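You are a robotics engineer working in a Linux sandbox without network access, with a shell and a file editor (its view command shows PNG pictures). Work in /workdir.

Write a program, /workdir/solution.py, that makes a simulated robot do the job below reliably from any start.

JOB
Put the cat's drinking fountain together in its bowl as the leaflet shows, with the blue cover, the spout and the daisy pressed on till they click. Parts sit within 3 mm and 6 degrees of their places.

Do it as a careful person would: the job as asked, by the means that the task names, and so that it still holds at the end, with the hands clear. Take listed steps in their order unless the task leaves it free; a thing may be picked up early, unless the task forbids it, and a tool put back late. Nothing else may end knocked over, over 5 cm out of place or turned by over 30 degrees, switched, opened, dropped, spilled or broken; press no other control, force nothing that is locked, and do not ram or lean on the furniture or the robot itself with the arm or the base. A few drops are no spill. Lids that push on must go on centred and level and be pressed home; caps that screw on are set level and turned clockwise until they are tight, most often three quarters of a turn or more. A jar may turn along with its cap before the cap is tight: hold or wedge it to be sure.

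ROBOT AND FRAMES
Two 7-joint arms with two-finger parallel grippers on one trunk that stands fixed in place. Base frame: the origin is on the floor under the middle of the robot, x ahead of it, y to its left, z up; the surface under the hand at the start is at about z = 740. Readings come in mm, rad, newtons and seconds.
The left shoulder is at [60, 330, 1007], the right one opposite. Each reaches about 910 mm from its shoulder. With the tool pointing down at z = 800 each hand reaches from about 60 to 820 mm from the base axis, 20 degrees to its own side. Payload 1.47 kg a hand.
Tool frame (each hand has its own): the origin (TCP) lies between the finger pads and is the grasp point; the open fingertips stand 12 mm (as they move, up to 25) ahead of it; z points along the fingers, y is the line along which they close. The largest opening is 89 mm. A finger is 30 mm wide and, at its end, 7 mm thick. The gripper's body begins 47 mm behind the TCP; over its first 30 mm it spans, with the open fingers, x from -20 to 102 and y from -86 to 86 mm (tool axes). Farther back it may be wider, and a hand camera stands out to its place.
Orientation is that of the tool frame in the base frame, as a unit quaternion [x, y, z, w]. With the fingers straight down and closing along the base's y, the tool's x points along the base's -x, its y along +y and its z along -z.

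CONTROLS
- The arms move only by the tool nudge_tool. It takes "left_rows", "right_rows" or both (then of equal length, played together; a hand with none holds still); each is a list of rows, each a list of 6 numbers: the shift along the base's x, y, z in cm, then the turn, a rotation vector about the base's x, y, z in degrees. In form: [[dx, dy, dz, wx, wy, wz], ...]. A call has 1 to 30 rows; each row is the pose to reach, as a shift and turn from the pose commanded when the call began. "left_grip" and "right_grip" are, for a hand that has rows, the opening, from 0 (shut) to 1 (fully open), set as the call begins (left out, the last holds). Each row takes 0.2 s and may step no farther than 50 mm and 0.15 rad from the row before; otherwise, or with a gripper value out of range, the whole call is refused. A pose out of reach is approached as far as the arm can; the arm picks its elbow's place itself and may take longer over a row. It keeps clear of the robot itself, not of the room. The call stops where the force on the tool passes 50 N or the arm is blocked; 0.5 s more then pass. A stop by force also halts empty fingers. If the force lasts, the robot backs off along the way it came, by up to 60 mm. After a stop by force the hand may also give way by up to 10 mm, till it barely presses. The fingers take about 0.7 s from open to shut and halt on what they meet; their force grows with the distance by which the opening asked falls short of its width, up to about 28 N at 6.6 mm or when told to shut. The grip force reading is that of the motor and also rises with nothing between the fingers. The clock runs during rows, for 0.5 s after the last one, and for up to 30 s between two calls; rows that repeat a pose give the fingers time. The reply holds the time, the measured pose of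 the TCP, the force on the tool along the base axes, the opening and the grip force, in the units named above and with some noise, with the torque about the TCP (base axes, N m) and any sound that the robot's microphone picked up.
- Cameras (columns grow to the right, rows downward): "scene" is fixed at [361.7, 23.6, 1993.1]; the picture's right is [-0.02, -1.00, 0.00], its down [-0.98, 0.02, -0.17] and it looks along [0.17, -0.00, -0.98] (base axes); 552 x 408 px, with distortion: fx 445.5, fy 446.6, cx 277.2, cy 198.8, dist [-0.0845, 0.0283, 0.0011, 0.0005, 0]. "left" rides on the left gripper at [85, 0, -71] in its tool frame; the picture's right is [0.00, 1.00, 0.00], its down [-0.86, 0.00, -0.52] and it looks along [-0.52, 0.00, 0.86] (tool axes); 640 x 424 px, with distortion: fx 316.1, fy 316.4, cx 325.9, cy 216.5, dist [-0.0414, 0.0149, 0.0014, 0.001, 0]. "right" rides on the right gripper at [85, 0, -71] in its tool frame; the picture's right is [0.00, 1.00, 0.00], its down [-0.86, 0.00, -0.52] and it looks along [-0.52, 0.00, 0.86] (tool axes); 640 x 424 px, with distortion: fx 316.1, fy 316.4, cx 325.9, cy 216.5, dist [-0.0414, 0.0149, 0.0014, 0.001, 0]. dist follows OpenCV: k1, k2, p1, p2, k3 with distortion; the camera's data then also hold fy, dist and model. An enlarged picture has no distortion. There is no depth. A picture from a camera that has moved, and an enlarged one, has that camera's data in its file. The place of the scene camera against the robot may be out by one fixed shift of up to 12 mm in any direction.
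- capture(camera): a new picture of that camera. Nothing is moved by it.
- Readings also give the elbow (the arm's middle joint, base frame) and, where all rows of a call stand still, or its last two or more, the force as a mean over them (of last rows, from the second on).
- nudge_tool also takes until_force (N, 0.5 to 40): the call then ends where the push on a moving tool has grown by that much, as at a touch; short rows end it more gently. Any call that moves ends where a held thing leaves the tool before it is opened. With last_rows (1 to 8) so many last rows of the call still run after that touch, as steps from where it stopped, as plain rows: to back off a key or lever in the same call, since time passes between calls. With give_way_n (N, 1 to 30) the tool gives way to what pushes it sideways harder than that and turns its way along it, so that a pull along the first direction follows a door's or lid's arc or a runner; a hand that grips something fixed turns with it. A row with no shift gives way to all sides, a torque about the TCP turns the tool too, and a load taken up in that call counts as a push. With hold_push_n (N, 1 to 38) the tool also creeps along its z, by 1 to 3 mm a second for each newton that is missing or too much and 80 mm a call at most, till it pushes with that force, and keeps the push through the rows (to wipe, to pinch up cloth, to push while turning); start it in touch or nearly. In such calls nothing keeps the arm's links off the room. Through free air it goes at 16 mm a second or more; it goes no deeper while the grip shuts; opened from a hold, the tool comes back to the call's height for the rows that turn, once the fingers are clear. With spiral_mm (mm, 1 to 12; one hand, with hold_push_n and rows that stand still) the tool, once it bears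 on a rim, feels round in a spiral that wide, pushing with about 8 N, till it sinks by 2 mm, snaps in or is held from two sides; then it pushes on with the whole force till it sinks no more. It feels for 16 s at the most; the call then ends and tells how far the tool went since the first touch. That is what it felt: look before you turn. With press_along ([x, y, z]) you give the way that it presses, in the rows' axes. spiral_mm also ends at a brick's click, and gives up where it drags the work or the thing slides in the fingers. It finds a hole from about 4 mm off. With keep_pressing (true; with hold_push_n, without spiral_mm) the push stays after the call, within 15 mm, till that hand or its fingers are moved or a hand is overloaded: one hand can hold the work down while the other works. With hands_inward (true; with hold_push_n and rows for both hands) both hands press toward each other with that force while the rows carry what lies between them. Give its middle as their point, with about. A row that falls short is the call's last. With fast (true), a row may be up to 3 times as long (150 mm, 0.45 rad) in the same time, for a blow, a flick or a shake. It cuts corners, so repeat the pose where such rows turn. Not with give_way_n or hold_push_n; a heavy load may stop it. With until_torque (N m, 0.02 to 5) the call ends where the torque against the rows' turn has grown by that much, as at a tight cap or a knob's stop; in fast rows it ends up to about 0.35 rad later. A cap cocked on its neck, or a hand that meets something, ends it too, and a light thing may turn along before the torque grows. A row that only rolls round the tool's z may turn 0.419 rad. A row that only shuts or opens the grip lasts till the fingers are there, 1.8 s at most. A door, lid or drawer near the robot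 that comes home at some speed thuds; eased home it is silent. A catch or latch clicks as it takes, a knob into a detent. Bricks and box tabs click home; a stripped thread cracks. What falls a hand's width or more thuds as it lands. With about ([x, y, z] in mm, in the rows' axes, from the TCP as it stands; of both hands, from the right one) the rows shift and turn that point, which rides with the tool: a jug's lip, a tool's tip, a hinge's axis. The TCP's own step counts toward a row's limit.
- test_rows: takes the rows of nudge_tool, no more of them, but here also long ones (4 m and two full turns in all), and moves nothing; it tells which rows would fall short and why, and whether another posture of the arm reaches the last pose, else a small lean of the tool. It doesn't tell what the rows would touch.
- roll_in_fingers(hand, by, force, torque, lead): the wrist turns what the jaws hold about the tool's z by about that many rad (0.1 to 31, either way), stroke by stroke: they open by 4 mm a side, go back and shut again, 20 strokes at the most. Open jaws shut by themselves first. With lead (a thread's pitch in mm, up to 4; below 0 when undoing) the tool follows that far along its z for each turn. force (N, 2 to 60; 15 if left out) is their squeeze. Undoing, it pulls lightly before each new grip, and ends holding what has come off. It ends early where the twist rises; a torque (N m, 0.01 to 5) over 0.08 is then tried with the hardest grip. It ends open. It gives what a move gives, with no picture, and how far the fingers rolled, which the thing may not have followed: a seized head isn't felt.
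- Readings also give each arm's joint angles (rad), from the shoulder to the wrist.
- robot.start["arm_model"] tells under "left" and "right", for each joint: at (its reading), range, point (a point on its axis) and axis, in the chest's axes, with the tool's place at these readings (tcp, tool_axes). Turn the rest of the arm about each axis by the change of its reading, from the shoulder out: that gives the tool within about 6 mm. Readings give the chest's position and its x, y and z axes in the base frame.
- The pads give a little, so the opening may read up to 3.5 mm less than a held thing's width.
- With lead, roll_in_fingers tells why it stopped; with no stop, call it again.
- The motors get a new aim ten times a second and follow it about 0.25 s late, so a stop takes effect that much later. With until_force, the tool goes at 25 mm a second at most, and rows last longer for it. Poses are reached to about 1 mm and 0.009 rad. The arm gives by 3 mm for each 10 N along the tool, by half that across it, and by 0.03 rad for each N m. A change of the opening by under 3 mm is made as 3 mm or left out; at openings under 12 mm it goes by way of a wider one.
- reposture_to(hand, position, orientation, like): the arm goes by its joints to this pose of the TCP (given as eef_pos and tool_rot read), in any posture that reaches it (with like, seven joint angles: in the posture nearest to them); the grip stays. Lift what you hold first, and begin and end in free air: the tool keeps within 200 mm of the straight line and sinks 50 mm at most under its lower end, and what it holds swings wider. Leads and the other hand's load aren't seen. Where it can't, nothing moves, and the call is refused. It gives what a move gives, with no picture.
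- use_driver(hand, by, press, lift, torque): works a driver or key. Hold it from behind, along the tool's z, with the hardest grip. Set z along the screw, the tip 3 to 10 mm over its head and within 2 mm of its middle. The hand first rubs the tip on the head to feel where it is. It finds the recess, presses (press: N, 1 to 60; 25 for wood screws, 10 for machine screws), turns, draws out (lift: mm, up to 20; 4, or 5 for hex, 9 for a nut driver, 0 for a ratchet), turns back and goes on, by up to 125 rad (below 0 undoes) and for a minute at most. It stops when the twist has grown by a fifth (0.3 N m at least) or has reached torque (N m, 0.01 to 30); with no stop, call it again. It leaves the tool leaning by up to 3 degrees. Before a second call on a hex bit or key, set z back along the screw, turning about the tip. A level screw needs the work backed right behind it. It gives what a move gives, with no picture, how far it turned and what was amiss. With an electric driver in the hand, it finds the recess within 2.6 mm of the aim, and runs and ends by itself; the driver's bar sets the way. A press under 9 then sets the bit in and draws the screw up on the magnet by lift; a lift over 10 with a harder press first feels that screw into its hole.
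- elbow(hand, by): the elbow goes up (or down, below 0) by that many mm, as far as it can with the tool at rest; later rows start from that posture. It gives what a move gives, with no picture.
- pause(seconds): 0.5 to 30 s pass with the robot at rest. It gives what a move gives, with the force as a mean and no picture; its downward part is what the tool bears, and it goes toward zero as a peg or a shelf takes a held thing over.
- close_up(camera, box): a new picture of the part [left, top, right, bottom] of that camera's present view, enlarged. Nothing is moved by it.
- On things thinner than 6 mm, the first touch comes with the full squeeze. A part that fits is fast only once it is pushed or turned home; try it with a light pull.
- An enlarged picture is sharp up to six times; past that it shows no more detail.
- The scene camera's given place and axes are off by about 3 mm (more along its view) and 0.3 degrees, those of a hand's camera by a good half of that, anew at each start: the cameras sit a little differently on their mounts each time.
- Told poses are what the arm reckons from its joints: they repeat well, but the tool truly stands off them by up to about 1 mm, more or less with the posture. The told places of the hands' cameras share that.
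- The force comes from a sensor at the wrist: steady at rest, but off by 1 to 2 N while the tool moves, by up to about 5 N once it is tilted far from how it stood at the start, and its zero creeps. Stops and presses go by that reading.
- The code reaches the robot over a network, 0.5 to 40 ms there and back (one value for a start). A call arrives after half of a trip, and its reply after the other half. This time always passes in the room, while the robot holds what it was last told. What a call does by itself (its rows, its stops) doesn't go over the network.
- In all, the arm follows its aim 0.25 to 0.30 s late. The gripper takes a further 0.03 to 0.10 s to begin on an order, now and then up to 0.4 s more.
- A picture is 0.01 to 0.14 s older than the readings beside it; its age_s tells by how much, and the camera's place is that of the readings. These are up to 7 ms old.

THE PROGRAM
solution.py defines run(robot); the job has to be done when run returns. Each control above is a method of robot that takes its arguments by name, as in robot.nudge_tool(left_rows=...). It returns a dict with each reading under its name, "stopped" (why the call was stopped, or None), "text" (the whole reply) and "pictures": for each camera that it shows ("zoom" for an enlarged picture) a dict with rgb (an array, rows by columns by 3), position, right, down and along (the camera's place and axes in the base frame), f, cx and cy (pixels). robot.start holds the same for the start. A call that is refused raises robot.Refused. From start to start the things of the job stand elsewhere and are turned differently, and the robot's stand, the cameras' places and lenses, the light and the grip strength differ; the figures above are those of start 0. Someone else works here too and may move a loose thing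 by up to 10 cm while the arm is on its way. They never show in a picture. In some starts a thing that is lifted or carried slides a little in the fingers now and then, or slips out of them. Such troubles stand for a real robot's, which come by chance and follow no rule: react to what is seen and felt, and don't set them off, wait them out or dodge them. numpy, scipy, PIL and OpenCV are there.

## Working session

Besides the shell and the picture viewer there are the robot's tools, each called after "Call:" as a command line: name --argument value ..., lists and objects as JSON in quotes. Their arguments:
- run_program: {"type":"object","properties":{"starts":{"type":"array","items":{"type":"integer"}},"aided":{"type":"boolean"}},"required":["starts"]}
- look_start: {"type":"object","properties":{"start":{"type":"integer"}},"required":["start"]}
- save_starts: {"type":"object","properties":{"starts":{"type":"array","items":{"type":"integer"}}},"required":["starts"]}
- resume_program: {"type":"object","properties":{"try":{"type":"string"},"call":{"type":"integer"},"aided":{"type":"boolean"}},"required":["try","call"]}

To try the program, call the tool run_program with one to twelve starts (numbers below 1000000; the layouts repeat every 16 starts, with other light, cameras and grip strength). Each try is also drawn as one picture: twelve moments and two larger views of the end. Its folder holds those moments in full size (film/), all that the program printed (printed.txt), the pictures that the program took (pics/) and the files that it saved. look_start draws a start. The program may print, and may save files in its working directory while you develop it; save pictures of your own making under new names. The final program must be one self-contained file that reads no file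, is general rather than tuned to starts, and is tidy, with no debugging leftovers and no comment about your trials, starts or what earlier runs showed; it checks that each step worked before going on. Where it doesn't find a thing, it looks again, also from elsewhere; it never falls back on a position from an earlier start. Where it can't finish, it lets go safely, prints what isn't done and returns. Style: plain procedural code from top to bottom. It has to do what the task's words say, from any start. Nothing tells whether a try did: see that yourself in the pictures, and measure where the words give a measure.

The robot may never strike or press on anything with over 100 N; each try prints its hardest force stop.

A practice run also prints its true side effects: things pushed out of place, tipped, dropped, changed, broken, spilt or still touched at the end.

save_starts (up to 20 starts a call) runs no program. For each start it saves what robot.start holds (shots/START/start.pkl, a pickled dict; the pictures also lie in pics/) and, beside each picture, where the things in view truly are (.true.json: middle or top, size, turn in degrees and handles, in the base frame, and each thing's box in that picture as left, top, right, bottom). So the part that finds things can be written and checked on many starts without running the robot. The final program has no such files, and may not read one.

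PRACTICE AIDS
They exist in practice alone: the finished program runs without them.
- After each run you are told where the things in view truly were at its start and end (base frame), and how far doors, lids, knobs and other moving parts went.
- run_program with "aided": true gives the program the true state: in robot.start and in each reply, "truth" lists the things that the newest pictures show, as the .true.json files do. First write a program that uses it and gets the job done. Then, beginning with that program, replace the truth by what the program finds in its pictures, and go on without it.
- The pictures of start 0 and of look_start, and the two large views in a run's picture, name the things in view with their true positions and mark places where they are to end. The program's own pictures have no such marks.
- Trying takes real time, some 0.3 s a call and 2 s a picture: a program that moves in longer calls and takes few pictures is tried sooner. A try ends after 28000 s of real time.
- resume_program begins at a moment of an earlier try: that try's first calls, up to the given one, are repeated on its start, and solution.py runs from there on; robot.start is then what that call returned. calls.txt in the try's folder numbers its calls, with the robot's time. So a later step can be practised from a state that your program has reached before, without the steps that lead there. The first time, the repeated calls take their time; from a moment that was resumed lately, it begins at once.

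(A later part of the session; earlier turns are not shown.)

```bash
cd /workdir; cat src/c_vision.py src/d_spot.py
```

```text
# ---------------------------------------------------------------- measuring in pictures

def camera_pose(data):
    pose = frame(data["position"])
    pose[:3, :3] = Rotation.from_matrix(
        np.array([data["right"], data["down"], data["along"]]).T).as_matrix()
    return pose


def contrast(slope, level):
    """Edge strength from 0 to 1, for a slope in grey values per pixel at this brightness."""
    square = (slope / (0.9 + 0.012 * level)) ** 2
    return square / (square + 1)


def as_picture(data, pose):
    """A picture from this pose. Its field holds each edge as a vector at twice its angle."""
    rgb = np.float32(data["rgb"])
    smooth = cv2.GaussianBlur(rgb, (0, 0), 1.5)
    dx, dy = (cv2.Sobel(smooth, -1, 1 - k, k, scale=0.125) for k in (0, 1))
    double = np.dstack([(dx * dx - dy * dy).mean(2), (2 * dx * dy).mean(2)])
    field = unit(double) * contrast(np.sqrt(length(double)), smooth.mean(2))[..., None]
    return dict(rgb=rgb, smooth=cv2.GaussianBlur(rgb, (0, 0), 1.0), field=np.float32(field),
                pose=pose, f=data["f"], middle=np.array([data["cx"], data["cy"]]))


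def project(picture, points):
    seen = (points - picture["pose"][:3, 3]) @ picture["pose"][:3, :3]
    return seen[..., :2] / np.maximum(seen[..., 2:], 1) * picture["f"] + picture["middle"]


def pixels_per_mm(picture, point):
    return picture["f"] / max((point - picture["pose"][:3, 3]) @ picture["pose"][:3, 2], 30)


def within(picture, pixels, border=0):
    size = np.array(picture["rgb"].shape[1::-1])
    return np.all((pixels >= border) & (pixels <= size - 1 - border), -1)


def sample(image, pixels):
    """The image's values at pixels given as rows by columns by two."""
    return cv2.remap(image, np.float32(pixels), None, cv2.INTER_LINEAR,
                     borderMode=cv2.BORDER_REPLICATE)


def outline(picture, model, pose, others=()):
    """The points of the model's edges that the camera sees, and the way across each."""
    eye, edges = picture["pose"][:3, 3], model["edges"]
    points, along, radius = apply(pose, edges[:, :3]), edges[:, 3:6] @ pose[:3, :3].T, edges[:, 6:]
    side = np.cross(along, eye - points)
    share = np.clip(radius / np.maximum(length(side), 1e-6)[:, None], -1, 1)
    side = unit(side)
    points = points + radius * (side * np.sqrt(1 - share ** 2) + np.cross(side, along) * share)
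    pixels = project(picture, points)
    ahead = project(picture, points + along) - pixels
    keep = (within(picture, pixels, 4) & (np.abs(share[:, 0]) < 1)
            & (length(ahead) > 0.3 * pixels_per_mm(picture, pose[:3, 3]))
            & unhidden(eye, points, [(model, pose)], -0.2) & unhidden(eye, points, others, 1.2))
    return points[keep], unit(ahead[keep])[:, ::-1] * [1, -1]


def search_edges(picture, model, poses, shifts, step, others=()):
    """Of these poses, each with all shifts, the one whose edges agree best with the picture."""
    blur = max(0.7, 0.5 * step * pixels_per_mm(picture, poses[0][:3, 3]))
    field = cv2.GaussianBlur(picture["field"], (0, 0), blur) * max(1, 0.5 * blur)
    best, most = poses[0], 0
    for pose in poses:
        points, across = outline(picture, model, pose, others)
        if len(points) >= 15:
            some = np.linspace(0, len(points) - 1, min(len(points), 300)).astype(int)
            a, b = across[some].T
            pixels = project(picture, points[some] + shifts[:, None])
            agree = (sample(field, pixels) * np.c_[a * a - b * b, 2 * a * b]).sum(-1)
            scores = (np.minimum(agree, 1) * within(picture, pixels)).mean(1)
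            if scores.max() > most:
                best, most = shifted(pose, shifts[scores.argmax()]), scores.max()
    return best


def nearest_edges(picture, pixels, across, reach):
    """How many pixels across from each of these an edge lies, and how clear it is."""
    steps = np.arange(-int(reach) - 3, int(reach) + 4)
    rays = pixels[:, None] + steps[:, None] * across[:, None]
    along = across[:, None, ::-1] * [1, -1]
    profile = np.mean([sample(picture["smooth"], rays + k * along) for k in (-2, 0, 2)], 0)
    slope = length(profile[:, 2:] - profile[:, :-2]) / (2 * np.sqrt(3))
    before, here, after = slope[:, :-2], slope[:, 1:-1], slope[:, 2:]
    clear = contrast(here, profile[:, 2:-2].mean(2)) * (here >= before) * (here > after)
    best = (clear * here ** 0.3 * np.exp(-(steps[2:-2] / reach) ** 2)).argmax(1)
    pick = np.arange(len(best)), best
    between = (after - before)[pick] / np.maximum(2 * (2 * here - before - after)[pick], 1e-6)
    return steps[2:-2][best] + np.clip(between, -0.5, 0.5), clear[pick]


def fit(picture, model, pose, doubt, others=(), expected=None, axes=np.eye(3), pivot=None,
        reach=1.5):
    """Move the pose till the model's edges lie on the picture's.

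    Doubt tells how far it may be from the expected pose, along these axes and about them
    at the pivot. Returns the pose and the share of the visible edges that were found.
    """
    expected = pose if expected is None else expected
    pivot = model["middle"] if pivot is None else pivot
    stiffness, share = np.diag(1 / np.square(doubt)), 0.0
    for narrowing in (1, 0.7, 0.5, 0.35, 0.25, 0.25):
        points, across = outline(picture, model, pose, others)
        if len(points) < 15:
            return pose, 0.0
        scale, about = pixels_per_mm(picture, points.mean(0)), apply(pose, pivot)
        window = max(2.5, reach * narrowing * scale)
        pixels = project(picture, points)
        offsets, clear = nearest_edges(picture, pixels, across, window)
        moves = [a + 0 * points for a in axes.T]
        moves += [np.cross(np.radians(a), points - about) for a in axes.T]
        effect = np.array([((project(picture, points + m / 10) - pixels) * across).sum(1) * 10
                           for m in moves]).T
        strayed = np.r_[(about - apply(expected, pivot)) @ axes, turn_between(expected, pose) @ axes]
        noise, change = 0.3 + 0.08 * scale, np.zeros(6)
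        for softness in (1, 0.6, 0.4, 0.3):
            misfit = (offsets - effect @ change) / max(noise, softness * window)
            weight = clear / (1 + misfit ** 2) ** 2 * min(1, 40 / len(points)) / noise ** 2
            change = np.linalg.solve(effect.T * weight @ effect + stiffness,
                                     effect.T * weight @ offsets - stiffness @ strayed)
        pose = shifted(turned(pose, axes @ change[3:], about), axes @ change[:3])
        share = np.mean((clear > 0.5) & (np.abs(offsets - effect @ change) < 0.8 + 0.2 * scale))
    return pose, share


def turns_of(model, pose, step, span=180):
    """The pose turned about the vertical in steps, as far as that makes a difference."""
    period = model["period"] if abs(pose[2, 2]) > 0.99 else 360
    count = int(min(span, period / 2) / step)
    middle = apply(pose, model["middle"])
    return [turned(pose, k * step * Z, middle) for k in sorted(range(-count, count + 1), key=abs)]


def locate(picture, model, pose, others, reach, span=0, tilt=0.1):
    """Find a resting thing up to reach from this pose, and turned by up to span."""
    while reach > 1:
        step = max(0.5, reach / 8)
        turn = min(10, 80 * step / model["radius"])
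        pose = search_edges(picture, model, turns_of(model, pose, turn, span),
                            grid(X, Y, reach, step), step, others)
        reach, span = 1.5 * step, min(span, turn)
    yaw = 3 if model["period"] or lean(pose) > 10 else 0.01
    return fit(picture, model, pose, [2, 2, 0.3 + 0.3 * tilt, tilt, tilt, yaw], others, reach=1)


# ---------------------------------------------------------------- finding things by colour

def plan_view(pictures):
    """Pictures from one place, joined to a view straight down on the table at 1 px a mm."""
    eye = pictures[0]["pose"][:3, 3]
    x, y = np.mgrid[1020:270:-1, 680:-680:-1]
    rgb, seen = np.zeros(x.shape + (3,), np.float32), np.zeros(x.shape, bool)
    for picture in pictures:
        pixels = project(picture, np.dstack([x, y, 0 * x + TABLE]))
        inside = within(picture, pixels)
        rgb[inside], seen = sample(picture["rgb"], pixels)[inside], seen | inside
    data = dict(rgb=rgb, f=eye[2] - TABLE, cx=680 - eye[1], cy=1020 - eye[0])
    return dict(as_picture(data, frame(eye, 180 * unit(X - Y))), seen=seen)


def ramp(value, low, high):
    return np.clip((value - low) / (high - low), 0, 1)


def colour_shares(view):
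    """For each colour, how much each pixel looks like it, judged against the wood."""
    logs = np.log(cv2.GaussianBlur(view["rgb"], (0, 0), 0.7) + 6)
    tints = np.dstack([logs[..., 2] - logs[..., 0], logs[..., 1]])
    usual = np.median(tints[view["seen"]], 0)
    plain = np.float32(view["seen"] & np.all(np.abs(tints - usual) < [0.15, 0.4], -1))[..., None]
    sums = cv2.blur(np.float32(np.dstack([(tints - usual) * plain, plain])), (121, 121))
    blueness, light = np.moveaxis(tints - usual - sums[..., :2] / (sums[..., 2:] + 0.02), -1, 0)
    blue = ramp(blueness, 0.55, 0.75)
    yellow = ramp(blueness, -0.25, -0.5)
    dark = ramp(light, -0.45, -0.7) * (1 - blue)
    pale = ramp(blueness, 0.08, 0.2) * (1 - blue - dark)
    wood = np.clip(1 - blue - yellow - dark - pale, 0, 1)
    shares = np.float32([wood, dark, pale, blue, yellow])
    shares[1:] = 0.75 * shares[1:] + 0.25 * (1 - wood)
    shares *= view["seen"]
    shares[WOOD] += ~view["seen"]
    return shares


def footprint(view, model, pose, step, border):
    """Points that the camera would see of the thing and of the table round it, with colours."""
    eye, reach = view["pose"][:3, 3], np.hypot(model["radius"], model["height"] / 2) + border
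    rays = apply(pose, model["middle"]) + grid(X, Y, reach, step) - eye
    rays *= (TABLE - eye[2]) / rays[:, 2:]
    hits = first_hits(model, pose, eye, eye + rays)
    way, side = hits.min(0), int(round(np.sqrt(len(rays))))
    apart = cv2.distanceTransform(np.uint8(way > 1.1).reshape(side, side), cv2.DIST_L2, 3).ravel()
    keep = (way <= 1.1) | ((apart * step > 0.3 * border) & (apart * step <= border))
    colours = np.where(way <= 1.1, model["solids"][hits.argmin(0), 9], WOOD)
    return (eye + rays * np.minimum(way, 1)[:, None])[keep], colours[keep].astype(int)


def colour_match(view, shares, model, pose, shifts):
    """How well the thing's colours agree with the view at each shift, from 0 to 1."""
    size = max(model["radius"], 0.3 * model["height"])
    points, colours = footprint(view, model, pose, 0.7 + size / 18, 5 + size / 12)
    logs = []
    for colour in np.unique(colours):
        some = points[colours == colour]
        if len(some) >= 0.02 * len(points):
            some = some[np.random.default_rng(0).permutation(len(some))[:100]]
            pixels = project(view, some + shifts[:, None])
            logs.append(np.log(sample(shares[colour], pixels).mean(1) + 0.01))
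    return np.exp(np.mean(logs, 0))


def match_at(view, shares, model, rests, spot):
    """How well a thing, resting in one of these ways, explains a patch seen at this spot."""
    eye, step = view["pose"][:3, 3], 1 + model["radius"] / 25
    shifts, score, best = grid(X, Y, 5 * step, step), 0.0, None
    round_look = model is BOWL or model is TRAY
    for rest in rests:
        middle = apply(rest, model["middle"])
        place = eye + (spot - eye) * (eye[2] - middle[2]) / (eye[2] - spot[2])
        for pose in turns_of(model, shifted(rest, place - middle), 360 if round_look else 15):
            scores = colour_match(view, shares, model, pose, shifts)
            if scores.max() > score:
                score, best = scores.max(), shifted(pose, shifts[scores.argmax()])
    if score < 0.55:
        return 0.0, best
    best = search_edges(view, model, turns_of(model, best, 12), grid(X, Y, 6 + 2.5 * step, 2), 2)
    best = search_edges(view, model, turns_of(model, best, 4), grid(X, Y, 3, 1), 1)
    best, share = fit(view, model, best, [3, 3, 0.1, 0.1, 0.1, 10], reach=3)
    return score * (0.5 + share), best


def patches(shares, least):
    """The spots on the table where something that wide, or wider, covers the wood."""
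    depth = cv2.distanceTransform(np.uint8(shares[WOOD] < 0.5), cv2.DIST_L2, 3)
    _, _, sizes, middles = cv2.connectedComponentsWithStats(np.uint8(depth > least / 2))
    return [np.array([1020 - row, 680 - column, TABLE])
            for size, (column, row) in zip(sizes[1:, 4], middles[1:]) if size > 20]


def blank_out(shares, mask):
    shares[:, cv2.dilate(np.uint8(mask), np.ones((7, 7))) > 0] = np.float32([[0.8]] + [[0.1]] * 4)


def covered_by(view, model, pose):
    points, _ = footprint(view, model, pose, 1.5, 0)
    hull = cv2.convexHull(np.int32(project(view, points)))
    return cv2.fillConvexPoly(np.zeros(view["seen"].shape, np.uint8), hull, 1)


def share_out(view, shares, rests, least):
    """Give each patch to the thing that explains it best. Rests tells how each may lie."""
    found, matches = {}, {}
    while len(found) < len(rests):
        keys = [(name, *np.round(spot)) for name in rests if name not in found
                for spot in patches(shares, least)]
        for name, *spot in set(keys) - set(matches):
            matches[name, *spot] = match_at(view, shares, MODELS[name], rests[name], np.array(spot))
        key = max(keys, key=lambda key: matches[key][0], default=None)
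        if key is None or matches[key][0] < 0.45:
            break
        found[key[0]] = matches[key][1]
        blank_out(shares, covered_by(view, MODELS[key[0]], found[key[0]]))
    return found


def spot_things(view, rests, known):
    """Find these things in a plan view, apart from the known ones; also the room's wide areas."""
    shares = colour_shares(view)
    for model, pose in known:
        blank_out(shares, covered_by(view, model, pose))
    found = share_out(view, shares, {n: r for n, r in rests.items() if MODELS[n]["radius"] > 50}, 50)
    other = np.pad((shares[WOOD] < 0.5) | ~view["seen"], 1, constant_values=True)
    other[:, :50] = other[:, -50:] = True
    labels = cv2.connectedComponents(np.uint8(other))[1]
    room = labels[1:-1, 1:-1] == labels[0, 0]
    blank_out(shares, room)
    found |= share_out(view, shares, {n: r for n, r in rests.items() if MODELS[n]["radius"] < 50}, 4)
    return found, room & view["seen"]
```

```bash
cd /workdir; cat src/e_motion.py src/f_plan.py
```

```text
# ---------------------------------------------------------------- moving
# The job holds the robot, its last reading, the sounds heard, the poses of the things,
# the names of those that are in place, the hand at work and what that hand holds.
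# A step that goes wrong raises RuntimeError.

SIDE = {"left": 1, "right": -1}


def shoulder(hand):
    return np.array([60.0, 330 * SIDE[hand], 1007])


def upright_tool(position, camera):
    """The tool pointing down, with its camera toward this bearing."""
    return frame(position, (camera + 180) * Z) @ DOWN


def tilt_of(tool):
    return upright_turn(-tool[:3, 2])


def camera_bearing(tool):
    return bearing(turned(tool, -tilt_of(tool))[:3, 0])


def wrist(hand, tool):
    """How far the wrist is turned from the middle of its range."""
    return wrap(camera_bearing(tool) - bearing(tool[:3, 3] - shoulder(hand)))


def stretch(hand, tool):
    """How far the wrist is from the shoulder; 649 with the arm straight."""
    arm = apply(tool, -247 * Z) - shoulder(hand)
    along = arm @ tool[:3, 2]
    return np.hypot(along, length(arm - along * tool[:3, 2]) - 76)


def read(job, name, hand=None):
    return np.array(job.reading[f"{hand or job.hand}_{name}"], float)


def tool_pose(job, hand=None):
    pose = frame(read(job, "eef_pos", hand))
    pose[:3, :3] = Rotation.from_quat(read(job, "tool_rot", hand)).as_matrix()
    return pose


def note(job, reply):
    """Keep a reply; tells whether its call ran to the end."""
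    job.reading = reply
    job.heard += re.findall(r"snap|click|pop", " ".join(re.findall(r"heard.*", reply["text"])))
    if job.held and "left the tool" in (reply["stopped"] or ""):
        lose(job)
    return not reply["stopped"]


def lose(job):
    name, job.held = job.held.name, None
    job.poses.pop(name, None)
    raise RuntimeError(f"the {name} slipped out of the fingers")


def send(job, rows, gap=None, **guards):
    """Play rows of shifts in mm and turns in degrees."""
    guards[job.hand + "_rows"] = (np.array(rows) / [10, 10, 10, 1, 1, 1]).tolist()
    if gap is not None:
        guards[job.hand + "_grip"] = float(min(1, gap / FULLY_OPEN))
    return note(job, job.robot.nudge_tool(**guards))


def set_gap(job, gap):
    send(job, np.zeros((4, 6)), gap)


def follow(job, poses, gap=None, **guards):
    start, poses = tool_pose(job), poses + poses[-1:] * 2
    for first in range(0, len(poses), 30):
        some = poses[first:first + 30]
        rows = [[*(pose - start)[:3, 3], *turn_between(start, pose)] for pose in some]
        if not send(job, rows, None if first else gap, **guards):
            return False
        start = some[-1]
    return True


def path(hand, start, end, step, ease=False):
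    """Poses on a straight line, turning the way that keeps the wrist in its range."""
    shift, lean_by = (end - start)[:3, 3], tilt_of(end) - tilt_of(start)
    swing = wrap(bearing(end[:3, 3] - shoulder(hand)) - bearing(start[:3, 3] - shoulder(hand)))
    turn = wrist(hand, end) - wrist(hand, start) + swing
    count = max(length(shift) / step, np.hypot(turn, length(lean_by)) / 7.5)
    shares = np.linspace(0, 1, int(count * (1.6 if ease else 1)) + 2)[1:]
    return [turned(upright_tool(start[:3, 3] + s * shift, camera_bearing(start) + s * turn),
                   tilt_of(start) + s * lean_by)
            for s in (np.sin(shares * np.pi / 2) ** 2 if ease else shares)]


def glide(job, tool, step=10, gap=None, **guards):
    return follow(job, path(job.hand, tool_pose(job), tool, step), gap, **guards)


def settle(job, tool):
    """Correct the last fraction of a millimetre, in free air."""
    for _ in range(3):
        now = tool_pose(job)
        if length((tool - now)[:3, 3]) < 0.25 and length(turn_between(now, tool)) < 0.3:
            return
        glide(job, tool, 4)
    if length((tool - tool_pose(job))[:3, 3]) > 2:
        raise RuntimeError("the arm falls short of its aim")


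def approach(job, tool):
    """Go to a pose near other things, ready to stop at a touch."""
    if not glide(job, tool, 5, until_force=5):
        raise RuntimeError("the hand met something on its way")
    settle(job, tool)


def overhead(job, tool, load=None):
    """The pose raised till the hand, and the points of its load, clear all things."""
    points = hand_points(40) if load is None else np.vstack([hand_points(40), load])
    top = max([TABLE + 90] + [apply(pose, MODELS[name]["edges"][:, :3])[:, 2].max()
                              for name, pose in job.poses.items()
                              if not (job.held and name == job.held.name)])
    return shifted(tool, max(0, top + 18 - apply(tool, points)[:, 2].min()) * Z)


def load_of(model, in_hand):
    return apply(in_hand, model["edges"][::3, :3])


def travel(job, tool, gap=None):
    """Rise clear of all things and go to over this pose."""
    load = job.held and load_of(job.held.model, job.held.pose)
    now = tool_pose(job)
    high, end = overhead(job, now, load), overhead(job, tool, load)
    step = 28 if job.held else 45
    rise = path(job.hand, now, high, step / 2, True) if high[2, 3] > now[2, 3] + 1 else []
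    if rise and not follow(job, rise):
        raise RuntimeError("the hand was stopped as it rose")
    if not follow(job, path(job.hand, tool_pose(job), end, step, True), gap):
        raise RuntimeError("the hand was stopped on its way")


def rest_pose(hand):
    return upright_tool([200, 490 * SIDE[hand], 1000], 49 * SIDE[hand])


def park(job):
    if job.hand:
        travel(job, rest_pose(job.hand))
    job.hand = None


def use(job, hand):
    """Work with this hand, with the other one out of the way."""
    if hand != job.hand:
        park(job)
    job.hand = hand


def reposture(job, tool, like):
    note(job, job.robot.reposture_to(
        hand=job.hand, position=tool[:3, 3].tolist(), like=like,
        orientation=Rotation.from_matrix(tool[:3, :3]).as_quat().tolist()))


# ---------------------------------------------------------------- looking

def enlarged(job, camera, pose, points):
    """The data of a picture that just holds these points, for a camera at this pose."""
    lens = job.lenses[camera]
    size = np.array(lens["rgb"].shape[1::-1])
    pixels = project(dict(pose=pose, f=lens["f"], middle=[lens["cx"], lens["cy"]]), points)
    low, high = np.clip([pixels.min(0) - 6, pixels.max(0) + 6], 0, size)
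    span = size * np.clip(np.max((high - low) / size), 1 / 6, 1)
    corner = np.clip((low + high - span) / 2, 0, size - span)
    corners = [int(value) for value in (*corner, *(corner + span))]
    return job.robot.close_up(camera=camera, box=corners)["pictures"]["zoom"]


def look(job, model, pose, margin):
    """A picture of a thing from the working hand. It also tells the tool's pose."""
    mount = job.mounts[job.hand]
    points = apply(pose, model["edges"][:, :3]) + grid(X, Y, 1, 1)[:, None] * margin
    data = enlarged(job, job.hand, tool_pose(job) @ mount, points.reshape(-1, 3))
    tool = camera_pose(data) @ inverse(job.told_mounts[job.hand])
    return dict(as_picture(data, tool @ mount), tool=tool)


def in_the_way(job, picture, name):
    """All that may hide this thing in a picture from the working hand."""
    held = job.held and job.held.name
    things = [(MODELS[other], pose) for other, pose in job.poses.items()
              if other not in (name, held) and length((pose - picture["tool"])[:2, 3]) < 260]
    if held and held != name:
        things.append((job.held.model, picture["tool"] @ job.held.pose))
    return things + [(fingers(read(job, "finger_gap")), picture["tool"])]


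def calibrate(job, hand):
    """Find how the camera really sits on its hand, from the fingers in its picture."""
    for camera in (-40, 20, -100):
        travel(job, upright_tool([520, 300 * SIDE[hand], 930], camera * SIDE[hand]), 36)
        model = fingers(read(job, "finger_gap"))
        job.mounts[hand] = job.told_mounts[hand]
        picture = look(job, model, tool_pose(job), 6)
        tool = picture["tool"]
        rough = search_edges(picture, model, [tool], grid(X, Y, 8, 0.5), 0.5)
        seen, share = fit(picture, model, rough, [2, 2, 2, 0.2, 0.2, 0.2], expected=tool)
        if share > 0.7:
            job.mounts[hand] = inverse(seen) @ picture["pose"]
            return


# ---------------------------------------------------------------- choosing how to take and put

def obstacles(job, but):
    return [(MODELS[name], pose) for name, pose in job.poses.items() if name != but] + job.room


def room_for(points, things):
    """The least distance of these points from the things, up to 12 mm."""
    least = 12.0
    for model, pose in things:
        near = points[length(points - apply(pose, model["middle"]))
                      < np.hypot(model["radius"], model["height"] / 2) + 15]
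        if len(near):
            least = min(least, clearance(model, pose, near).min())
    return least


def posture_cost(hand, tool, top):
    """How awkward this pose, and the way up from it, is for the arm."""
    tilt, turn = length(tilt_of(tool)), abs(wrist(hand, tool))
    far = max(stretch(hand, tool), stretch(hand, shifted(tool, max(0, top - tool[2, 3]) * Z)))
    if tilt > 52 or turn > 135 or far > 638:
        return np.inf
    return tilt / 12 + (turn / 100) ** 2 + max(0, far - 600) / 20


def backed(tool, distance):
    return tool @ frame(-distance * Z)


def crowding_cost(tool, gap, things, least):
    """How narrow it is for the open hand at this pose and on its way there."""
    near = backed(tool, 30)
    way = [tool, backed(tool, 15)] + [shifted(near, rise * Z) for rise in (0, 20, 45, 75)]
    way += [shifted(tool, rise * Z) for rise in (25, 60) if length(tilt_of(tool)) > 3]
    points = np.vstack([apply(pose, hand_points(gap)) for pose in way])
    room = room_for(points[points[:, 2] < TABLE + 200], things)
    return np.inf if room < least or points[:, 2].min() < TABLE + 1 else (12 - room) / 6


def alike(model, pose):
    """The poses in which the thing looks just the same."""
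    return [pose @ frame(turn=angle * Z) for angle in range(0, 360, model["period"] or 15)]


def cheapest(options, further_cost, limit=np.inf):
    """Of options, each a first cost and a pose, the best one once the further cost is added."""
    best = limit, None
    for cost, pose in sorted(options, key=lambda option: option[0]):
        if cost >= best[0]:
            break
        cost += further_cost(pose)
        if cost < best[0]:
            best = cost, pose
    return best if best[1] is not None else (np.inf, None)


def best_taking(job, hand, name, hold, gap, limit):
    """The cost and the tool's pose for taking the part where it lies, with this hold."""
    model, pose, things = MODELS[name], job.poses[name], obstacles(job, name)
    top = overhead(job, DOWN)[2, 3] + 20
    now = tool_pose(job, hand)

    def further_cost(tool):
        eye = (backed(tool, 30) @ job.mounts[hand])[:3, 3]
        seen = unhidden(eye, apply(pose, model["edges"][::9, :3]), things, 0).mean()
        if room_for(apply(tool, hand_points(gap)), [(model, pose)]) < 0:
            return np.inf
        return crowding_cost(tool, gap, things, 3) + 6 * (1 - seen)

    tools = [same @ hold for same in alike(model, pose)]
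    options = [(posture_cost(hand, tool, top) + (hand == job.hand) * length(turn_between(now, tool))
                / 400, tool) for tool in tools]
    return cheapest(options, further_cost, limit)


def best_putting(job, hand, name, hold, gap, goals, limit=np.inf):
    """The cost and the part's pose for putting it on one of the goals, with this hold."""
    model, things = MODELS[name], obstacles(job, name)
    top = overhead(job, DOWN)[2, 3] + 45

    def further_cost(goal):
        if goal[2, 3] < TABLE + 5 or lean(goal) > 5:
            return crowding_cost(goal @ hold, gap, things, 3)
        return crowding_cost(shifted(goal @ hold, model.get("drop", 0) * Z), gap, things, 1)

    options = [(posture_cost(hand, same @ hold, top) + cost, same)
               for cost, goal in goals for same in alike(model, goal)]
    return cheapest(options, further_cost, limit)


def holds(model, tipped):
    """The ways to hold a part, the best first: cost, grip and the tool's pose on the part."""
    tilts = range(-180, 180, 15) if tipped else range(-40, 41, 8)
    ways = [(one["cost"] + abs(aside) / 9 + (depth < one["depth"]) * 2, one,
             one["pose"] @ frame(turn=tilt * Y) @ frame([aside, 0, depth - tip(one["width"])]))
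            for one in model["grips"] for tilt in sorted(tilts, key=abs) for aside in (0, 9, -9)
            for depth in {one["depth"], min(one["depth"], 4)}]
    return sorted(ways, key=lambda way: way[0])


def plan_move(job, name, goals):
    """The best hand, grip, taking pose and goal for moving a part; None if there is none."""
    best, least = None, np.inf
    for own_cost, one, hold in holds(MODELS[name], lean(job.poses[name]) > 10):
        for hand in SIDE:
            cost = own_cost + 0.3 * (hand != job.hand)
            taking, tool = best_taking(job, hand, name, hold, one["open"], least - cost)
            if tool is not None:
                putting, goal = best_putting(job, hand, name, hold, one["open"], goals,
                                             least - cost - taking)
                if goal is not None:
                    least = cost + taking + putting
                    best = SimpleNamespace(hand=hand, grip=one, tool=tool, goal=goal)
    return best


def seats(job, name):
    """Where the part belongs, as goals of no cost."""
    model = MODELS[name]
    place = np.mean([job.poses[other][:3, 3] for other in model["on"]], 0)
    place[2] = job.poses["bowl"][2, 3] + model["seat"]
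    if model is not FILTER:
        return [(0, frame(place, bearing(job.poses["bowl"][:, 0]) * Z))]
    taken = [job.poses[other][:3, 0] for other in job.placed if MODELS[other] is FILTER]
    halves = [frame(place, (bearing(job.poses["tray"][:, 0]) + turn) * Z) for turn in (0, 180)]
    return [(0, half) for half in halves if all(half[:3, 0] @ way < 0 for way in taken)]


def free_places(job, name, near, rests):
    """Goals on the table, in easy reach and with room all round, the nearest first."""
    model, places = MODELS[name], grid(X, Y, 480, 30) + [540, 0, TABLE]
    reach = np.min([length((places - shoulder(hand))[:, :2]) for hand in SIDE], 0)
    room = np.min([length((places - apply(pose, other["middle"]))[:, :2]) - other["radius"]
                   for other, pose in obstacles(job, name)], 0) - model["radius"]
    cost = length((places - near)[:, :2]) / 200 + np.maximum(0, 70 - room) / 10
    cost[(room < 20) | (reach > 620) | (np.abs(places[:, 0] - 540) > 150)
         | (np.abs(places[:, 1]) > 530 - model["radius"])] = np.inf
    return [(cost[k], shifted(pose, (places[k] - apply(pose, model["middle"])) * [1, 1, 0]))
            for k in np.argsort(cost)[:4] if np.isfinite(cost[k])
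            for rest in rests for pose in turns_of(dict(model, period=360), rest, 45)[:8]]
```

```bash
cd /workdir; cat src/g_job.py dev/tail.py dev/t_plan.py dev/lib.py dev/build.sh
```

```text
# ---------------------------------------------------------------- finding the parts

UPRIGHT = frame(TABLE * Z)


def leaflet(room):
    """The leaflet behind the parts, as steps that lean away from its foot."""
    rows, columns = np.nonzero(room[:300, 230:-230])
    if len(rows) < 500:
        return []
    foot, ends = 1020 - rows.max(), 450 - np.array([columns.max(), columns.min()])
    half = (ends[1] - ends[0]) / 2
    steps = [box(LIGHT, 0.55 * z, 200, -half, half, z, z + 30) for z in range(0, 270, 30)]
    model = shape(steps, [line((0, -half, 0), (200, half, 270))])
    return [(model, frame([foot, ends.mean(), TABLE]))]


def survey(job):
    """Find every loose thing with the scene camera."""
    park(job)
    eye = camera_pose(job.lenses["scene"])
    tiles = [enlarged(job, "scene", eye, grid(185 * X, 225 * Y, 1, 1) + [x, y, TABLE])
             for x in (470, 820) for y in (-430, 0, 430)]
    view = plan_view([as_picture(tile, shifted(camera_pose(tile), job.scene_shift))
                      for tile in tiles])
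    rests = {name: [UPRIGHT] for name in MODELS if name not in job.placed}
    known = [(MODELS[name], job.poses[name]) for name in job.placed]
    found, room = spot_things(view, rests, known)
    job.poses = {name: job.poses[name] for name in job.placed} | found
    job.room = leaflet(room)


def measure(job, name, reach, span=0, tilt=0.1):
    """Measure a resting thing with the hand camera; None if it isn't seen there."""
    model, pose = MODELS[name], job.poses[name]
    picture = look(job, model, pose, reach + 2)
    pose, share = locate(picture, model, pose, in_the_way(job, picture, name), reach, span, tilt)
    return pose if share > 0.42 else None


def move_stack(job, name, pose):
    """A thing in the bowl was seen at this pose, so all that is in place is there with it."""
    change = pose @ inverse(job.poses[name])
    for other in job.placed:
        job.poses[other] = change @ job.poses[other]


def hover(job, point, height, gap, hands=SIDE):
    """Bring an upright hand over a point; returns the tool's pose with the fingertips on it."""
    options = []
    for hand in hands:
        now = wrist(hand, tool_pose(job, hand))
        for turn in range(-90, 91, 15):
            tool = upright_tool(point + tip(gap) * Z, bearing(point - shoulder(hand)) + turn)
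            cost = posture_cost(hand, tool, tool[2, 3] + height) + (hand != job.hand)
            options.append((cost + abs(turn - now) / 100, hand, tool))
    cost, hand, tool = min(options, key=lambda option: option[0])
    if not np.isfinite(cost):
        raise RuntimeError("the bowl is out of reach")
    use(job, hand)
    travel(job, shifted(tool, height * Z), gap)
    return tool


def find_bowl(job):
    """Measure the bowl with a hand camera, and by it how far the scene camera is out."""
    rough = job.poses["bowl"]
    hover(job, apply(rough, 90 * Z), 75, 88)
    pose = measure(job, "bowl", 20, 90)
    if pose is None:
        raise RuntimeError("the bowl isn't where it was seen")
    job.scene_shift = (pose - rough)[:3, 3] * [1, 1, 0]
    job.poses = {name: shifted(old, job.scene_shift) for name, old in job.poses.items()}
    job.room = [(model, shifted(old, job.scene_shift)) for model, old in job.room]
    job.poses["bowl"] = pose
    job.placed.append("bowl")


# ---------------------------------------------------------------- taking a part

def plan_for(job, name):
    """A move to the part's seat or, where one move can't do that, to a better place."""
    near = apply(job.poses[name], MODELS[name]["middle"])
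    plan = plan_move(job, name, seats(job, name))
    if plan:
        plan.final = True
        return plan
    plan = plan_move(job, name, free_places(job, name, near, [UPRIGHT]))
    if not plan:
        raise RuntimeError(f"the {name} can't be taken where it lies")
    plan.final = False
    return plan


def see_again(job, name, reach, span):
    pose = measure(job, name, reach, span)
    if pose is None:
        del job.poses[name]
        raise RuntimeError(f"the {name} is no longer where it was")
    job.poses[name] = pose


def squeezed(model, in_hand, factor):
    """The model of a soft part as it is between the fingers."""
    way, edges = in_hand[1, :3], model["edges"].copy()
    for columns in (slice(0, 3), slice(3, 6)):
        edges[:, columns] += (factor - 1) * np.outer(edges[:, columns] @ way, way)
    return dict(model, edges=edges)


def take(job, name):
    """Go to a part, measure it, and grip it. Returns the plan that this was done by."""
    model = MODELS[name]
    for reach, span in ((14, 180), (4, 4)):
        plan = plan_for(job, name)
        hold = inverse(job.poses[name]) @ plan.tool
        use(job, plan.hand)
        travel(job, backed(plan.tool, 30), plan.grip["open"])
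        if reach < 10:
            approach(job, backed(plan.tool, 30))
        see_again(job, name, reach, span)
    tool = job.poses[name] @ hold
    settle(job, backed(tool, 30))
    glide(job, tool, 2, until_force=4)
    if length((tool_pose(job) - tool)[:3, 3]) > 2.5:
        glide(job, backed(tool, 30))
        raise RuntimeError(f"the fingers met something beside the {name}")
    set_gap(job, plan.grip["ask"])
    gap, width = read(job, "finger_gap"), plan.grip["width"]
    if not max(1, width - 6) < gap < width + 3:
        set_gap(job, plan.grip["open"])
        glide(job, backed(tool, 30))
        raise RuntimeError(f"the fingers missed the {name}")
    in_hand = inverse(tool_pose(job)) @ job.poses[name]
    in_hand[1, 3] = inverse(hold)[1, 3]
    job.held = SimpleNamespace(
        name=name, pose=in_hand, grip=plan.grip,
        model=squeezed(model, in_hand, min(1, gap / width)) if model.get("soft") else model)
    return plan


def measure_held(job):
    """See how the part sits in the fingers; it may have slid or swung."""
    held = job.held
    if read(job, "finger_gap") < max(1, held.grip["width"] - 7):
        lose(job)
    picture = look(job, held.model, tool_pose(job) @ held.pose, 5)
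    tool, others = picture["tool"], in_the_way(job, picture, held.name)
    expected, axes = tool @ held.pose, picture["tool"][:3, :3]
    pivot = apply(inverse(held.pose), (tip(held.grip["width"]) - held.grip["depth"]) * Z)
    sag = 3 if held.model is DISH else 0.6
    pose, share = fit(picture, held.model, expected, [0.8, 0.3, 0.3, sag, 2, 0.8], others,
                      axes=axes, pivot=pivot)
    swung = [turned(expected, angle * axes[:, 1], apply(expected, pivot))
             for angle in sorted(range(-24, 25, 2), key=abs)]
    rough = search_edges(picture, held.model, swung, grid(axes[:, 0], axes[:, 2], 9, 1), 1, others)
    slid, better = fit(picture, held.model, rough, [3, 0.3, 3, sag, 8, 0.8], others, expected,
                       axes, pivot)
    if better > share + 0.08:
        pose, share = slid, better
    if share < 0.35:
        raise RuntimeError(f"the {held.name} doesn't sit in the fingers as it should")
    held.pose = inverse(tool) @ pose


# ---------------------------------------------------------------- putting it down

def choose_goal(job, goals):
    held = job.held
    return best_putting(job, job.hand, held.name, inverse(held.pose), held.grip["open"], goals)[1]


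def carrying(job, goal, height=0):
    """The tool's pose that has the held part this high over the goal."""
    return shifted(goal, height * Z) @ inverse(job.held.pose)


def lower(job, goal, below):
    """Lower the held part gently till it touches; returns how high over the goal it is."""
    glide(job, carrying(job, goal, -below), 1, until_force=3)
    return (tool_pose(job) @ job.held.pose - goal)[2, 3]


def let_go(job):
    held, job.held = job.held, None
    job.poses[held.name] = tool_pose(job) @ held.pose
    set_gap(job, held.grip["open"])
    glide(job, backed(tool_pose(job), 30), 6)


def set_down(job, goal):
    """Stand the held part on the table."""
    name = job.held.name
    travel(job, carrying(job, goal))
    approach(job, carrying(job, goal, 12))
    lower(job, goal, 6)
    let_go(job)
    job.poses[name] = goal


def line_up(job, goal):
    """Measure the held part and what it goes on, and return the goal moved to suit."""
    measure_held(job)
    base = job.held.model["on"][0]
    before, seen = job.poses[base], measure(job, base, 4)
    if seen is None:
        return goal
    move_stack(job, base, seen)
    return seen @ inverse(before) @ goal


def put_in(job, goal):
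    """Carry the held part to its seat, ease it in and let go."""
    model, name = job.held.model, job.held.name
    travel(job, carrying(job, goal, model["entry"] + 45))
    goal = line_up(job, goal)
    for height in [model["entry"] + 8] + [model["entry"] - 7] * (model["entry"] > 30):
        approach(job, carrying(job, goal, model["entry"] + 8))
        approach(job, carrying(job, goal, height))
        goal = line_up(job, goal)
    settle(job, carrying(job, goal, height))
    allowed = 1.4 + model.get("drop", 0) + 1.2 * ("press" in model)
    for aside in ([0, 0], [1.2, 0], [-1.2, 0], [0, 1.2], [0, -1.2], [2.4, 0], [-2.4, 0]):
        aim = shifted(goal, tool_pose(job)[:3, :2] @ aside * [1, 1, 0])
        settle(job, carrying(job, aim, height))
        height = lower(job, aim, 2)
        if height < allowed:
            let_go(job)
            job.poses[name] = goal
            return
        height += 3
        glide(job, shifted(tool_pose(job), 3 * Z))
    raise RuntimeError(f"the {name} doesn't go into its place")


def press(job, name, tool):
    """Press a part home with the fingertips; tells whether it clicked.

    The arm gives way outward as it pushes, so each step also draws it in and undoes
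    the drift and the side force of the last one.
    """
    approach(job, shifted(tool, 6 * Z))
    free, heard = read(job, "force"), len(job.heard)
    glide(job, shifted(tool, -3 * Z), 0.7, until_force=2)
    inward, sent = unit((shoulder(job.hand) - tool[:3, 3]) * [1, 1, 0]), np.zeros(6)
    for _ in range(30):
        now, force = tool_pose(job), read(job, "force") - free
        if len(job.heard) > heard or force[2] > 42:
            break
        down = 2.5 if force[2] < 36 else 1.5
        aside = ((tool - now)[:3, 3] + 0.25 * force) * [1, 1, 0]
        row = np.r_[np.clip(aside, -2, 2) + down * (0.45 * inward - Z), turn_between(now, tool) / 2]
        sent += row
        if not send(job, [row / 2, row, row, row]):
            break
    send(job, [(np.r_[3 * Z, 0, 0, 0] - sent) * k / 8 for k in range(1, 9)])
    glide(job, shifted(tool_pose(job), 25 * Z))
    return job.heard[-1:] != ["pop"] and len(job.heard) > heard


def check_seat(job, name):
    """Look whether the part sits in its place, and click it home if it is one that clicks."""
    model, goal = MODELS[name], job.poses[name]
    level, gap = model.get("press", (model["height"], 70))
    big = model["radius"] > 50
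    top = apply(goal, model["middle"] * [1, 1, 0] + level * Z)
    tool = hover(job, top, 100 if big else 55, max(gap, 50))
    seen = measure(job, name, 5, 6, tilt=2)
    if seen is None:
        del job.poses[name]
        raise RuntimeError(f"the {name} isn't in its place")
    job.poses[name] = seen
    base = model["on"][-1]
    under = measure(job, base, 3)
    if under is not None:
        goal = under @ inverse(job.poses[base]) @ goal
        move_stack(job, base, under)
    off = apply(seen, model["middle"]) - apply(goal, model["middle"])
    if length(off[:2]) > 2.6 or abs(off[2]) > 3 or length(turn_between(goal, seen)) > 5:
        raise RuntimeError(f"the {name} sits askew")
    job.poses[name] = frame(goal[:3, 3] + off * [1, 1, 0], bearing(seen[:, 0]) * Z)
    if "press" in model:
        set_gap(job, gap)
        tool[:3, 3] = apply(job.poses[name], (level + tip(gap)) * Z)
        if not press(job, name, tool):
            raise RuntimeError(f"the {name} doesn't click")
    job.placed.append(name)


def fit_part(job, name):
    """One go at a part: to its seat, or to a place from which it can get there."""
    if name not in job.poses:
        survey(job)
    if name not in job.poses:
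        raise RuntimeError(f"the {name} can't be found")
    plan = take(job, name)
    travel(job, tool_pose(job))
    measure_held(job)
    goal = choose_goal(job, seats(job, name)) if plan.final else None
    if goal is None:
        put_aside(job)
    else:
        put_in(job, goal)
        check_seat(job, name)


def put_aside(job):
    near = apply(tool_pose(job) @ job.held.pose, job.held.model["middle"])
    goal = choose_goal(job, free_places(job, job.held.name, near, [UPRIGHT]))
    if goal is None:
        raise RuntimeError(f"there is no place for the {job.held.name}")
    set_down(job, goal)


# ---------------------------------------------------------------- the job

def get_ready(robot):
    """Bring both arms into a known posture and measure their cameras."""
    job = SimpleNamespace(robot=robot, reading=robot.start, lenses=robot.start["pictures"],
                          heard=[], poses={}, placed=[], room=[], hand=None, held=None,
                          scene_shift=np.zeros(3), mounts={}, told_mounts={})
    for hand in SIDE:
        job.told_mounts[hand] = inverse(tool_pose(job, hand)) @ camera_pose(job.lenses[hand])
    for hand, side in SIDE.items():
        job.hand = hand
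        reposture(job, upright_tool([430, 300 * side, 1010], -60 * side),
                  [0.3, -0.5, -0.4, 2.4, -0.2, 1.25, -1.0])
        calibrate(job, hand)
        park(job)
    return job


def run(robot):
    job = get_ready(robot)
    survey(job)
    find_bowl(job)
    for name in list(MODELS)[1:]:
        for _ in range(5):
            try:
                fit_part(job, name)
            except RuntimeError as trouble:
                print(f"Trying again: {trouble}.")
                if job.held:
                    put_aside(job)
            if name in job.placed:
                break
        else:
            print("Not done:", ", ".join(n for n in MODELS if n not in job.placed))
            break
    park(job)


# ---- development hooks
import time as _time, pickle as _pickle, os as _os, traceback as _tb
np.set_printoptions(precision=1,suppress=True,linewidth=200)
_LOG=open('log.txt','w'); _S=dict(n=0,job=None,truth=[],t0=_time.time())
_os.makedirs('ov',exist_ok=True)
_NAMES={'bowl':'fountain bowl','dish':'drinking dish','tray':'filter tray','first filter':'carbon filter','second filter':'carbon filter','daisy':'plastic daisy','foam ring':'foam ring','motor':'cordless pump motor','cover':'rotor cover','spout':'riser spout','rotor':'pump rotor'}
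def _log(*a):
    j=_S['job']; _LOG.write(('%5.0f '%j.reading['t'] if j else '')+' '.join(str(x) for x in a)+'\n'); _LOG.flush()
_print=print
def print(*a): _log('PRINT',*a); _print(*a)
def _wrap(name,after=None,before=None):
    f=globals()[name]
    def g(*a,**k):
        if a and isinstance(a[0],SimpleNamespace): _S['job']=a[0]
        if before: before(*a,**k)
        t=_time.time(); r=f(*a,**k); _S['dt']=_time.time()-t
        if after: after(r,*a,**k)
        return r
    globals()[name]=g
def _pose(P): return f'{P[:3,3]} yaw {bearing(P[:,0]):.1f} lean {lean(P):.1f}' if P is not None else 'None'
def _tool(j,T,h=None): return f'{T[:3,3]} beta {wrist(h or j.hand,T):.0f} tilt {length(tilt_of(T)):.0f} far {stretch(h or j.hand,T):.0f}'
def _true(name,P):
    ts=[t for t in _S['truth'] if t['name']==_NAMES[name]]
    if not ts or P is None: return ''
    m=apply(P,MODELS[name]['middle']); t=min(ts,key=lambda t:length(m-t['centre']))
    return f"| true d {m[:2]-t['centre'][:2]} z {t['foot_top_z'][0]} yaw {t['yaw']} tilt {t['tilt']}"
def _note(j,r):
    ex=[l for l in r['text'].split('\n') if l and not l.startswith(('t:','left_','right_','chest','left joints','right joints','truth'))]
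    if ex or r['stopped'] or _S.get('v'): _log('   reply',r[j.hand+'_eef_pos'],'F',r[j.hand+'_force'],'gap',r[j.hand+'_finger_gap'],str(r['stopped'])[:60],str(ex)[:150])
_wrap('note',before=_note)
_fit=fit
def fit(picture,model,pose,doubt,others=(),*a,**k):
    P,q=_fit(picture,model,pose,doubt,others,*a,**k)
    if 'tool' in picture:
        _S['n']+=1; im=np.uint8(255*(np.clip(picture['rgb'][:,:,::-1],0,255)/255.)**0.7).copy(); pts,_=outline(picture,model,P,others)
        for u in project(picture,pts): cv2.circle(im,(int(u[0]*16),int(u[1]*16)),14,(0,0,255),-1,cv2.LINE_AA,4)
        cv2.putText(im,f"{_S['n']} {q:.2f}",(4,30),0,1,(0,255,0),2); cv2.imwrite(f"ov/{_S['n']:03d}.jpg",im); _S['fit']=_S.get('fit','')+f"#{_S['n']} q {q:.2f} n {len(pts)} "
    return P,q
def _fits(): return _S.pop('fit','')
def enlarged(job,camera,pose,points,_f=enlarged):
    rb=job.robot
    def close_up(**k):
        r=rb.close_up(**k); _S['truth']=r.get('truth') or []; return r
    job.robot=SimpleNamespace(close_up=close_up)
    try: return _f(job,camera,pose,points)
    finally: job.robot=rb
_wrap('calibrate',lambda r,j,h:_log('calibrate',h,(j.mounts[h]-j.told_mounts[h])[:3,3],_fits()))
_wrap('survey',lambda r,j,*a:_log('survey %.0fs'%_S['dt'],{n:(P[:2,3].round().tolist(),round(lean(P))) for n,P in j.poses.items() if n not in j.placed},[P[:3,3] for m,P in j.room]))
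_wrap('measure',lambda r,j,n,*a,**k:_log('  measure',n,_fits(),_pose(r),'moved',(r-j.poses[n])[:3,3] if r is not None else '',_true(n,r)))
_wrap('measure_held',lambda r,j:_log('  held',_fits(),'moved',(j.held.pose-_S['hp'])[:3,3],turn_between(_S['hp'],j.held.pose),'gap',read(j,'finger_gap'),_true(j.held.name,tool_pose(j)@j.held.pose)),lambda j:_S.update(hp=j.held.pose.copy()))
_wrap('plan_for',lambda r,j,n:_log(' plan %.1fs'%_S['dt'],n,r.hand,'final' if r.final else 'STAGE','grip',[g is r.grip for g in MODELS[n]['grips']].index(True),_tool(j,r.tool,r.hand),'->',_tool(j,r.goal@inverse(j.poses[n])@r.tool,r.hand)))
_wrap('take',lambda r,j,n:_log(' took',n,'gap',read(j,'finger_gap'),'in hand',j.held.pose[:3,3]))
_wrap('lower',lambda r,j,g,b:_log('  lowered to %.1f'%r,'off',(tool_pose(j)@j.held.pose-g)[:2,3],'F',read(j,'force')))
_wrap('press',lambda r,j,*a:(_S.update(v=0),_log(' pressed',r)),lambda j,n,T:(_S.update(v=1),_log(' press',n,_tool(j,T))))
_wrap('fit_part',None,lambda j,n:_log('PART',n,'real %.0f'%(_time.time()-_S['t0'])))
_wrap('park',lambda r,j:_log('  parked',j.reading['left_joint angles'],j.reading['right_joint angles']) if _S.get('v') else None)
_run=run
def run(robot):
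    try: _run(robot)
    except Exception:
        _log(_tb.format_exc()); raise
    finally:
        j=_S['job']; _log('END',j.placed,j.heard,_fits())
        T=robot.capture(camera='scene').get('truth') or []
        for t in T: _log('  true',t['name'],t['centre'],t['yaw'],t['tilt'],t['foot_top_z'])
__name__='x'
exec(open('/workdir/dev/t_spot.py').read())
def fake(f):
    d=pickle.load(open(f,'rb')); T=d['truth']+[t for t in d['start']['truth'] if 'bowl' in t['name']]
    job=SimpleNamespace(reading=dict(d['start']),poses={},placed=['bowl'],room=[],hand=None,held=None,mounts=dict(left=NOM,right=NOM))
    for n in MODELS:
        ts=[t for t in T if t['name']==NAMES[n]]; job.poses[n]=true_pose(ts[-1 if n.startswith('sec') else 0])
    view=plan_view([as_picture(t,camera_pose(t)) for t in d['tiles']]); _,room=spot_things(view,{},[(MODELS[n],P) for n,P in job.poses.items()]); job.room=leaflet(room)
    return job
if len(sys.argv)>2:
  for f in sorted(glob.glob('runs/01[34]*/data.pkl'))[int(sys.argv[1])::int(sys.argv[2])]:
    job=fake(f); out=[]; t0=time.time()
    for n in list(MODELS)[1:]:
        s=n[:3]+':'
        for k in range(3):
            try: p=plan_for(job,n)
            except RuntimeError as e: s+='FAIL'; job.poses[n]=seats(job,n)[0][1]; break
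            g=[g is p.grip for g in MODELS[n]['grips']].index(True)
            s+=f"{p.hand[0]}{length(tilt_of(p.tool)):.0f}"+(f'g{g}' if g else '')+('' if p.final else '>'); job.poses[n]=p.goal; job.hand=p.hand
            if p.final: break
        job.placed.append(n); out.append(s)
    print(f[13:-9],'%.0fs'%(time.time()-t0),job.room[0][1][:2,3],' '.join(out),flush=True)
import glob,pickle,json,sys,os
_s=''.join(open(f).read() for f in sorted(glob.glob('/workdir/src/[a-z]_*.py')))
open('/tmp/_all.py','w').write(_s)
exec(compile(_s,'/tmp/_all.py','exec'))
np.set_printoptions(precision=2,suppress=True,linewidth=200)
NOM=np.eye(4); NOM[:3,:3]=Rotation.from_matrix(np.array([[0,1,0],[-0.8561,0,-0.5169],[-0.5169,0,0.8561]]).T).as_matrix(); NOM[:3,3]=[85,0,-71]
def overlay(pic,items,gamma=0.7,s=1.5):
    im=cv2.resize(np.uint8(255*(np.clip(pic['rgb'][:,:,::-1],0,255)/255.)**gamma),None,fx=s,fy=s,interpolation=cv2.INTER_CUBIC)
    for k,it in enumerate(items):
        P,a=outline(pic,*it)
        for u in (project(pic,P)+0.5)*s-0.5:
            cv2.circle(im,(int(round(u[0]*16)),int(round(u[1]*16))),14,[(0,0,255),(0,255,0),(0,255,255),(255,0,255)][k%4],-1,cv2.LINE_AA,4)
    return im
def sheet(ims,cols,path='/tmp/m.png',w=None):
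    if w: ims=[cv2.resize(i,(w,int(i.shape[0]*w/i.shape[1])),interpolation=cv2.INTER_AREA) for i in ims]
    H=max(i.shape[0] for i in ims); W=max(i.shape[1] for i in ims)
    out=np.zeros((H*((len(ims)+cols-1)//cols),W*cols,3),np.uint8)
    for k,i in enumerate(ims): out[k//cols*H:k//cols*H+i.shape[0],k%cols*W:k%cols*W+i.shape[1]]=i
    cv2.imwrite(path,out)
def label(im,t):
    cv2.putText(im,t,(4,22),0,0.7,(0,0,0),4); cv2.putText(im,t,(4,22),0,0.7,(255,255,255),1); return im
def bundle(views,make,par,free,iters=6,win=(1.0,0.7,0.5,0.4,0.3,0.3),psig=2.0):
    """views: dict(pic,key,pose(expected),doubt,others,arg); par: dict; refines par and one pose per key"""
    par=dict(par); p0=dict(par); keys=list(dict.fromkeys(v['key'] for v in views))
    cur={v['key']:v.get('init',v['pose']).copy() for v in views}; n=len(free); N=n+6*len(keys)
    def pts(m,pose,pic):
        eye,edges=pic['pose'][:3,3],m['edges']
        points,along,radius=apply(pose,edges[:,:3]),edges[:,3:6]@pose[:3,:3].T,edges[:,6:]
        side=np.cross(along,eye-points); share=np.clip(radius/np.maximum(length(side),1e-6)[:,None],-1,1); side=unit(side)
        return points+radius*(side*np.sqrt(1-share**2)+np.cross(side,along)*share)
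    for w in win:
        H=np.zeros((N,N)); g=np.zeros(N); tot=[]
        for v in views:
            pic=v['pic']; pose=cur[v['key']]; m=make(par,v.get('arg')); k=n+6*keys.index(v['key'])
            P,ac=outline(pic,m,pose,v.get('others',()))
            if len(P)<10: continue
            A=pts(m,pose,pic); idx=np.array([np.argmin(length(A-p)) for p in P])
            sc=pixels_per_mm(pic,P.mean(0)); px=project(pic,P); W=max(2.5,w*sc)
            off,cl=nearest_edges(pic,px,ac,W)
            E=np.zeros((len(P),N)); ax=v.get('axes',np.eye(3))
            for j,name in enumerate(free):
                for e in (1e-3,-1e-3):
                    m2=make({**par,name:par[name]+e},v.get('arg'))
                    if len(m2['edges'])==len(m['edges']):
                        d=pts(m2,pose,pic)[idx]-P
                        if np.abs(d).max()<0.1: E[:,j]=((project(pic,P+d)-px)*ac).sum(1)/e; break
            for j,mv in enumerate([a+0*P for a in ax.T]+[np.cross(np.radians(a),P-pose[:3,3]) for a in ax.T]):
                E[:,k+j]=((project(pic,P+mv/10)-px)*ac).sum(1)*10
            nz=0.3+0.05*sc; wt=cl/(1+(off/max(nz,0.5*W))**2)**2*min(1,100/len(P))/nz**2
            H+=E.T*wt@E; g+=E.T*wt@off; tot.append(np.mean((cl>0.5)&(np.abs(off)<0.8+0.1*sc)))
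        done=set()
        for v in views:
            if v['key'] in done: continue
            done.add(v['key']); k=n+6*keys.index(v['key']); pose=cur[v['key']]; ax=v.get('axes',np.eye(3))
            st=1/np.square(v['doubt']); H[k:k+6,k:k+6]+=np.diag(st); g[k:k+6]-=st*np.r_[(pose-v['pose'])[:3,3]@ax,turn_between(v['pose'],pose)@ax]
        for j,name in enumerate(free): H[j,j]+=1/psig**2; g[j]-=(par[name]-p0[name])/psig**2
        d=np.linalg.solve(H,g)
        for j,name in enumerate(free): par[name]+=d[j]
        done=set()
        for v in views:
            if v['key'] in done: continue
            done.add(v['key']); k=n+6*keys.index(v['key']); ax=v.get('axes',np.eye(3)); cur[v['key']]=shifted(turned(cur[v['key']],ax@d[k+3:k+6]),ax@d[k:k+3])
    sd=np.sqrt(np.diag(np.linalg.inv(H)))
    print(' '.join(f'{name}={par[name]:.2f}({sd[j]:.2f})' for j,name in enumerate(free)),'share',np.round(np.mean(tot),2))
    return par,cur
cd /workdir; cat src/[a-z]_*.py > solution.py; [ "$1" = final ] || cat dev/tail.py >> solution.py; python3 -m py_compile solution.py && wc -l solution.py
```

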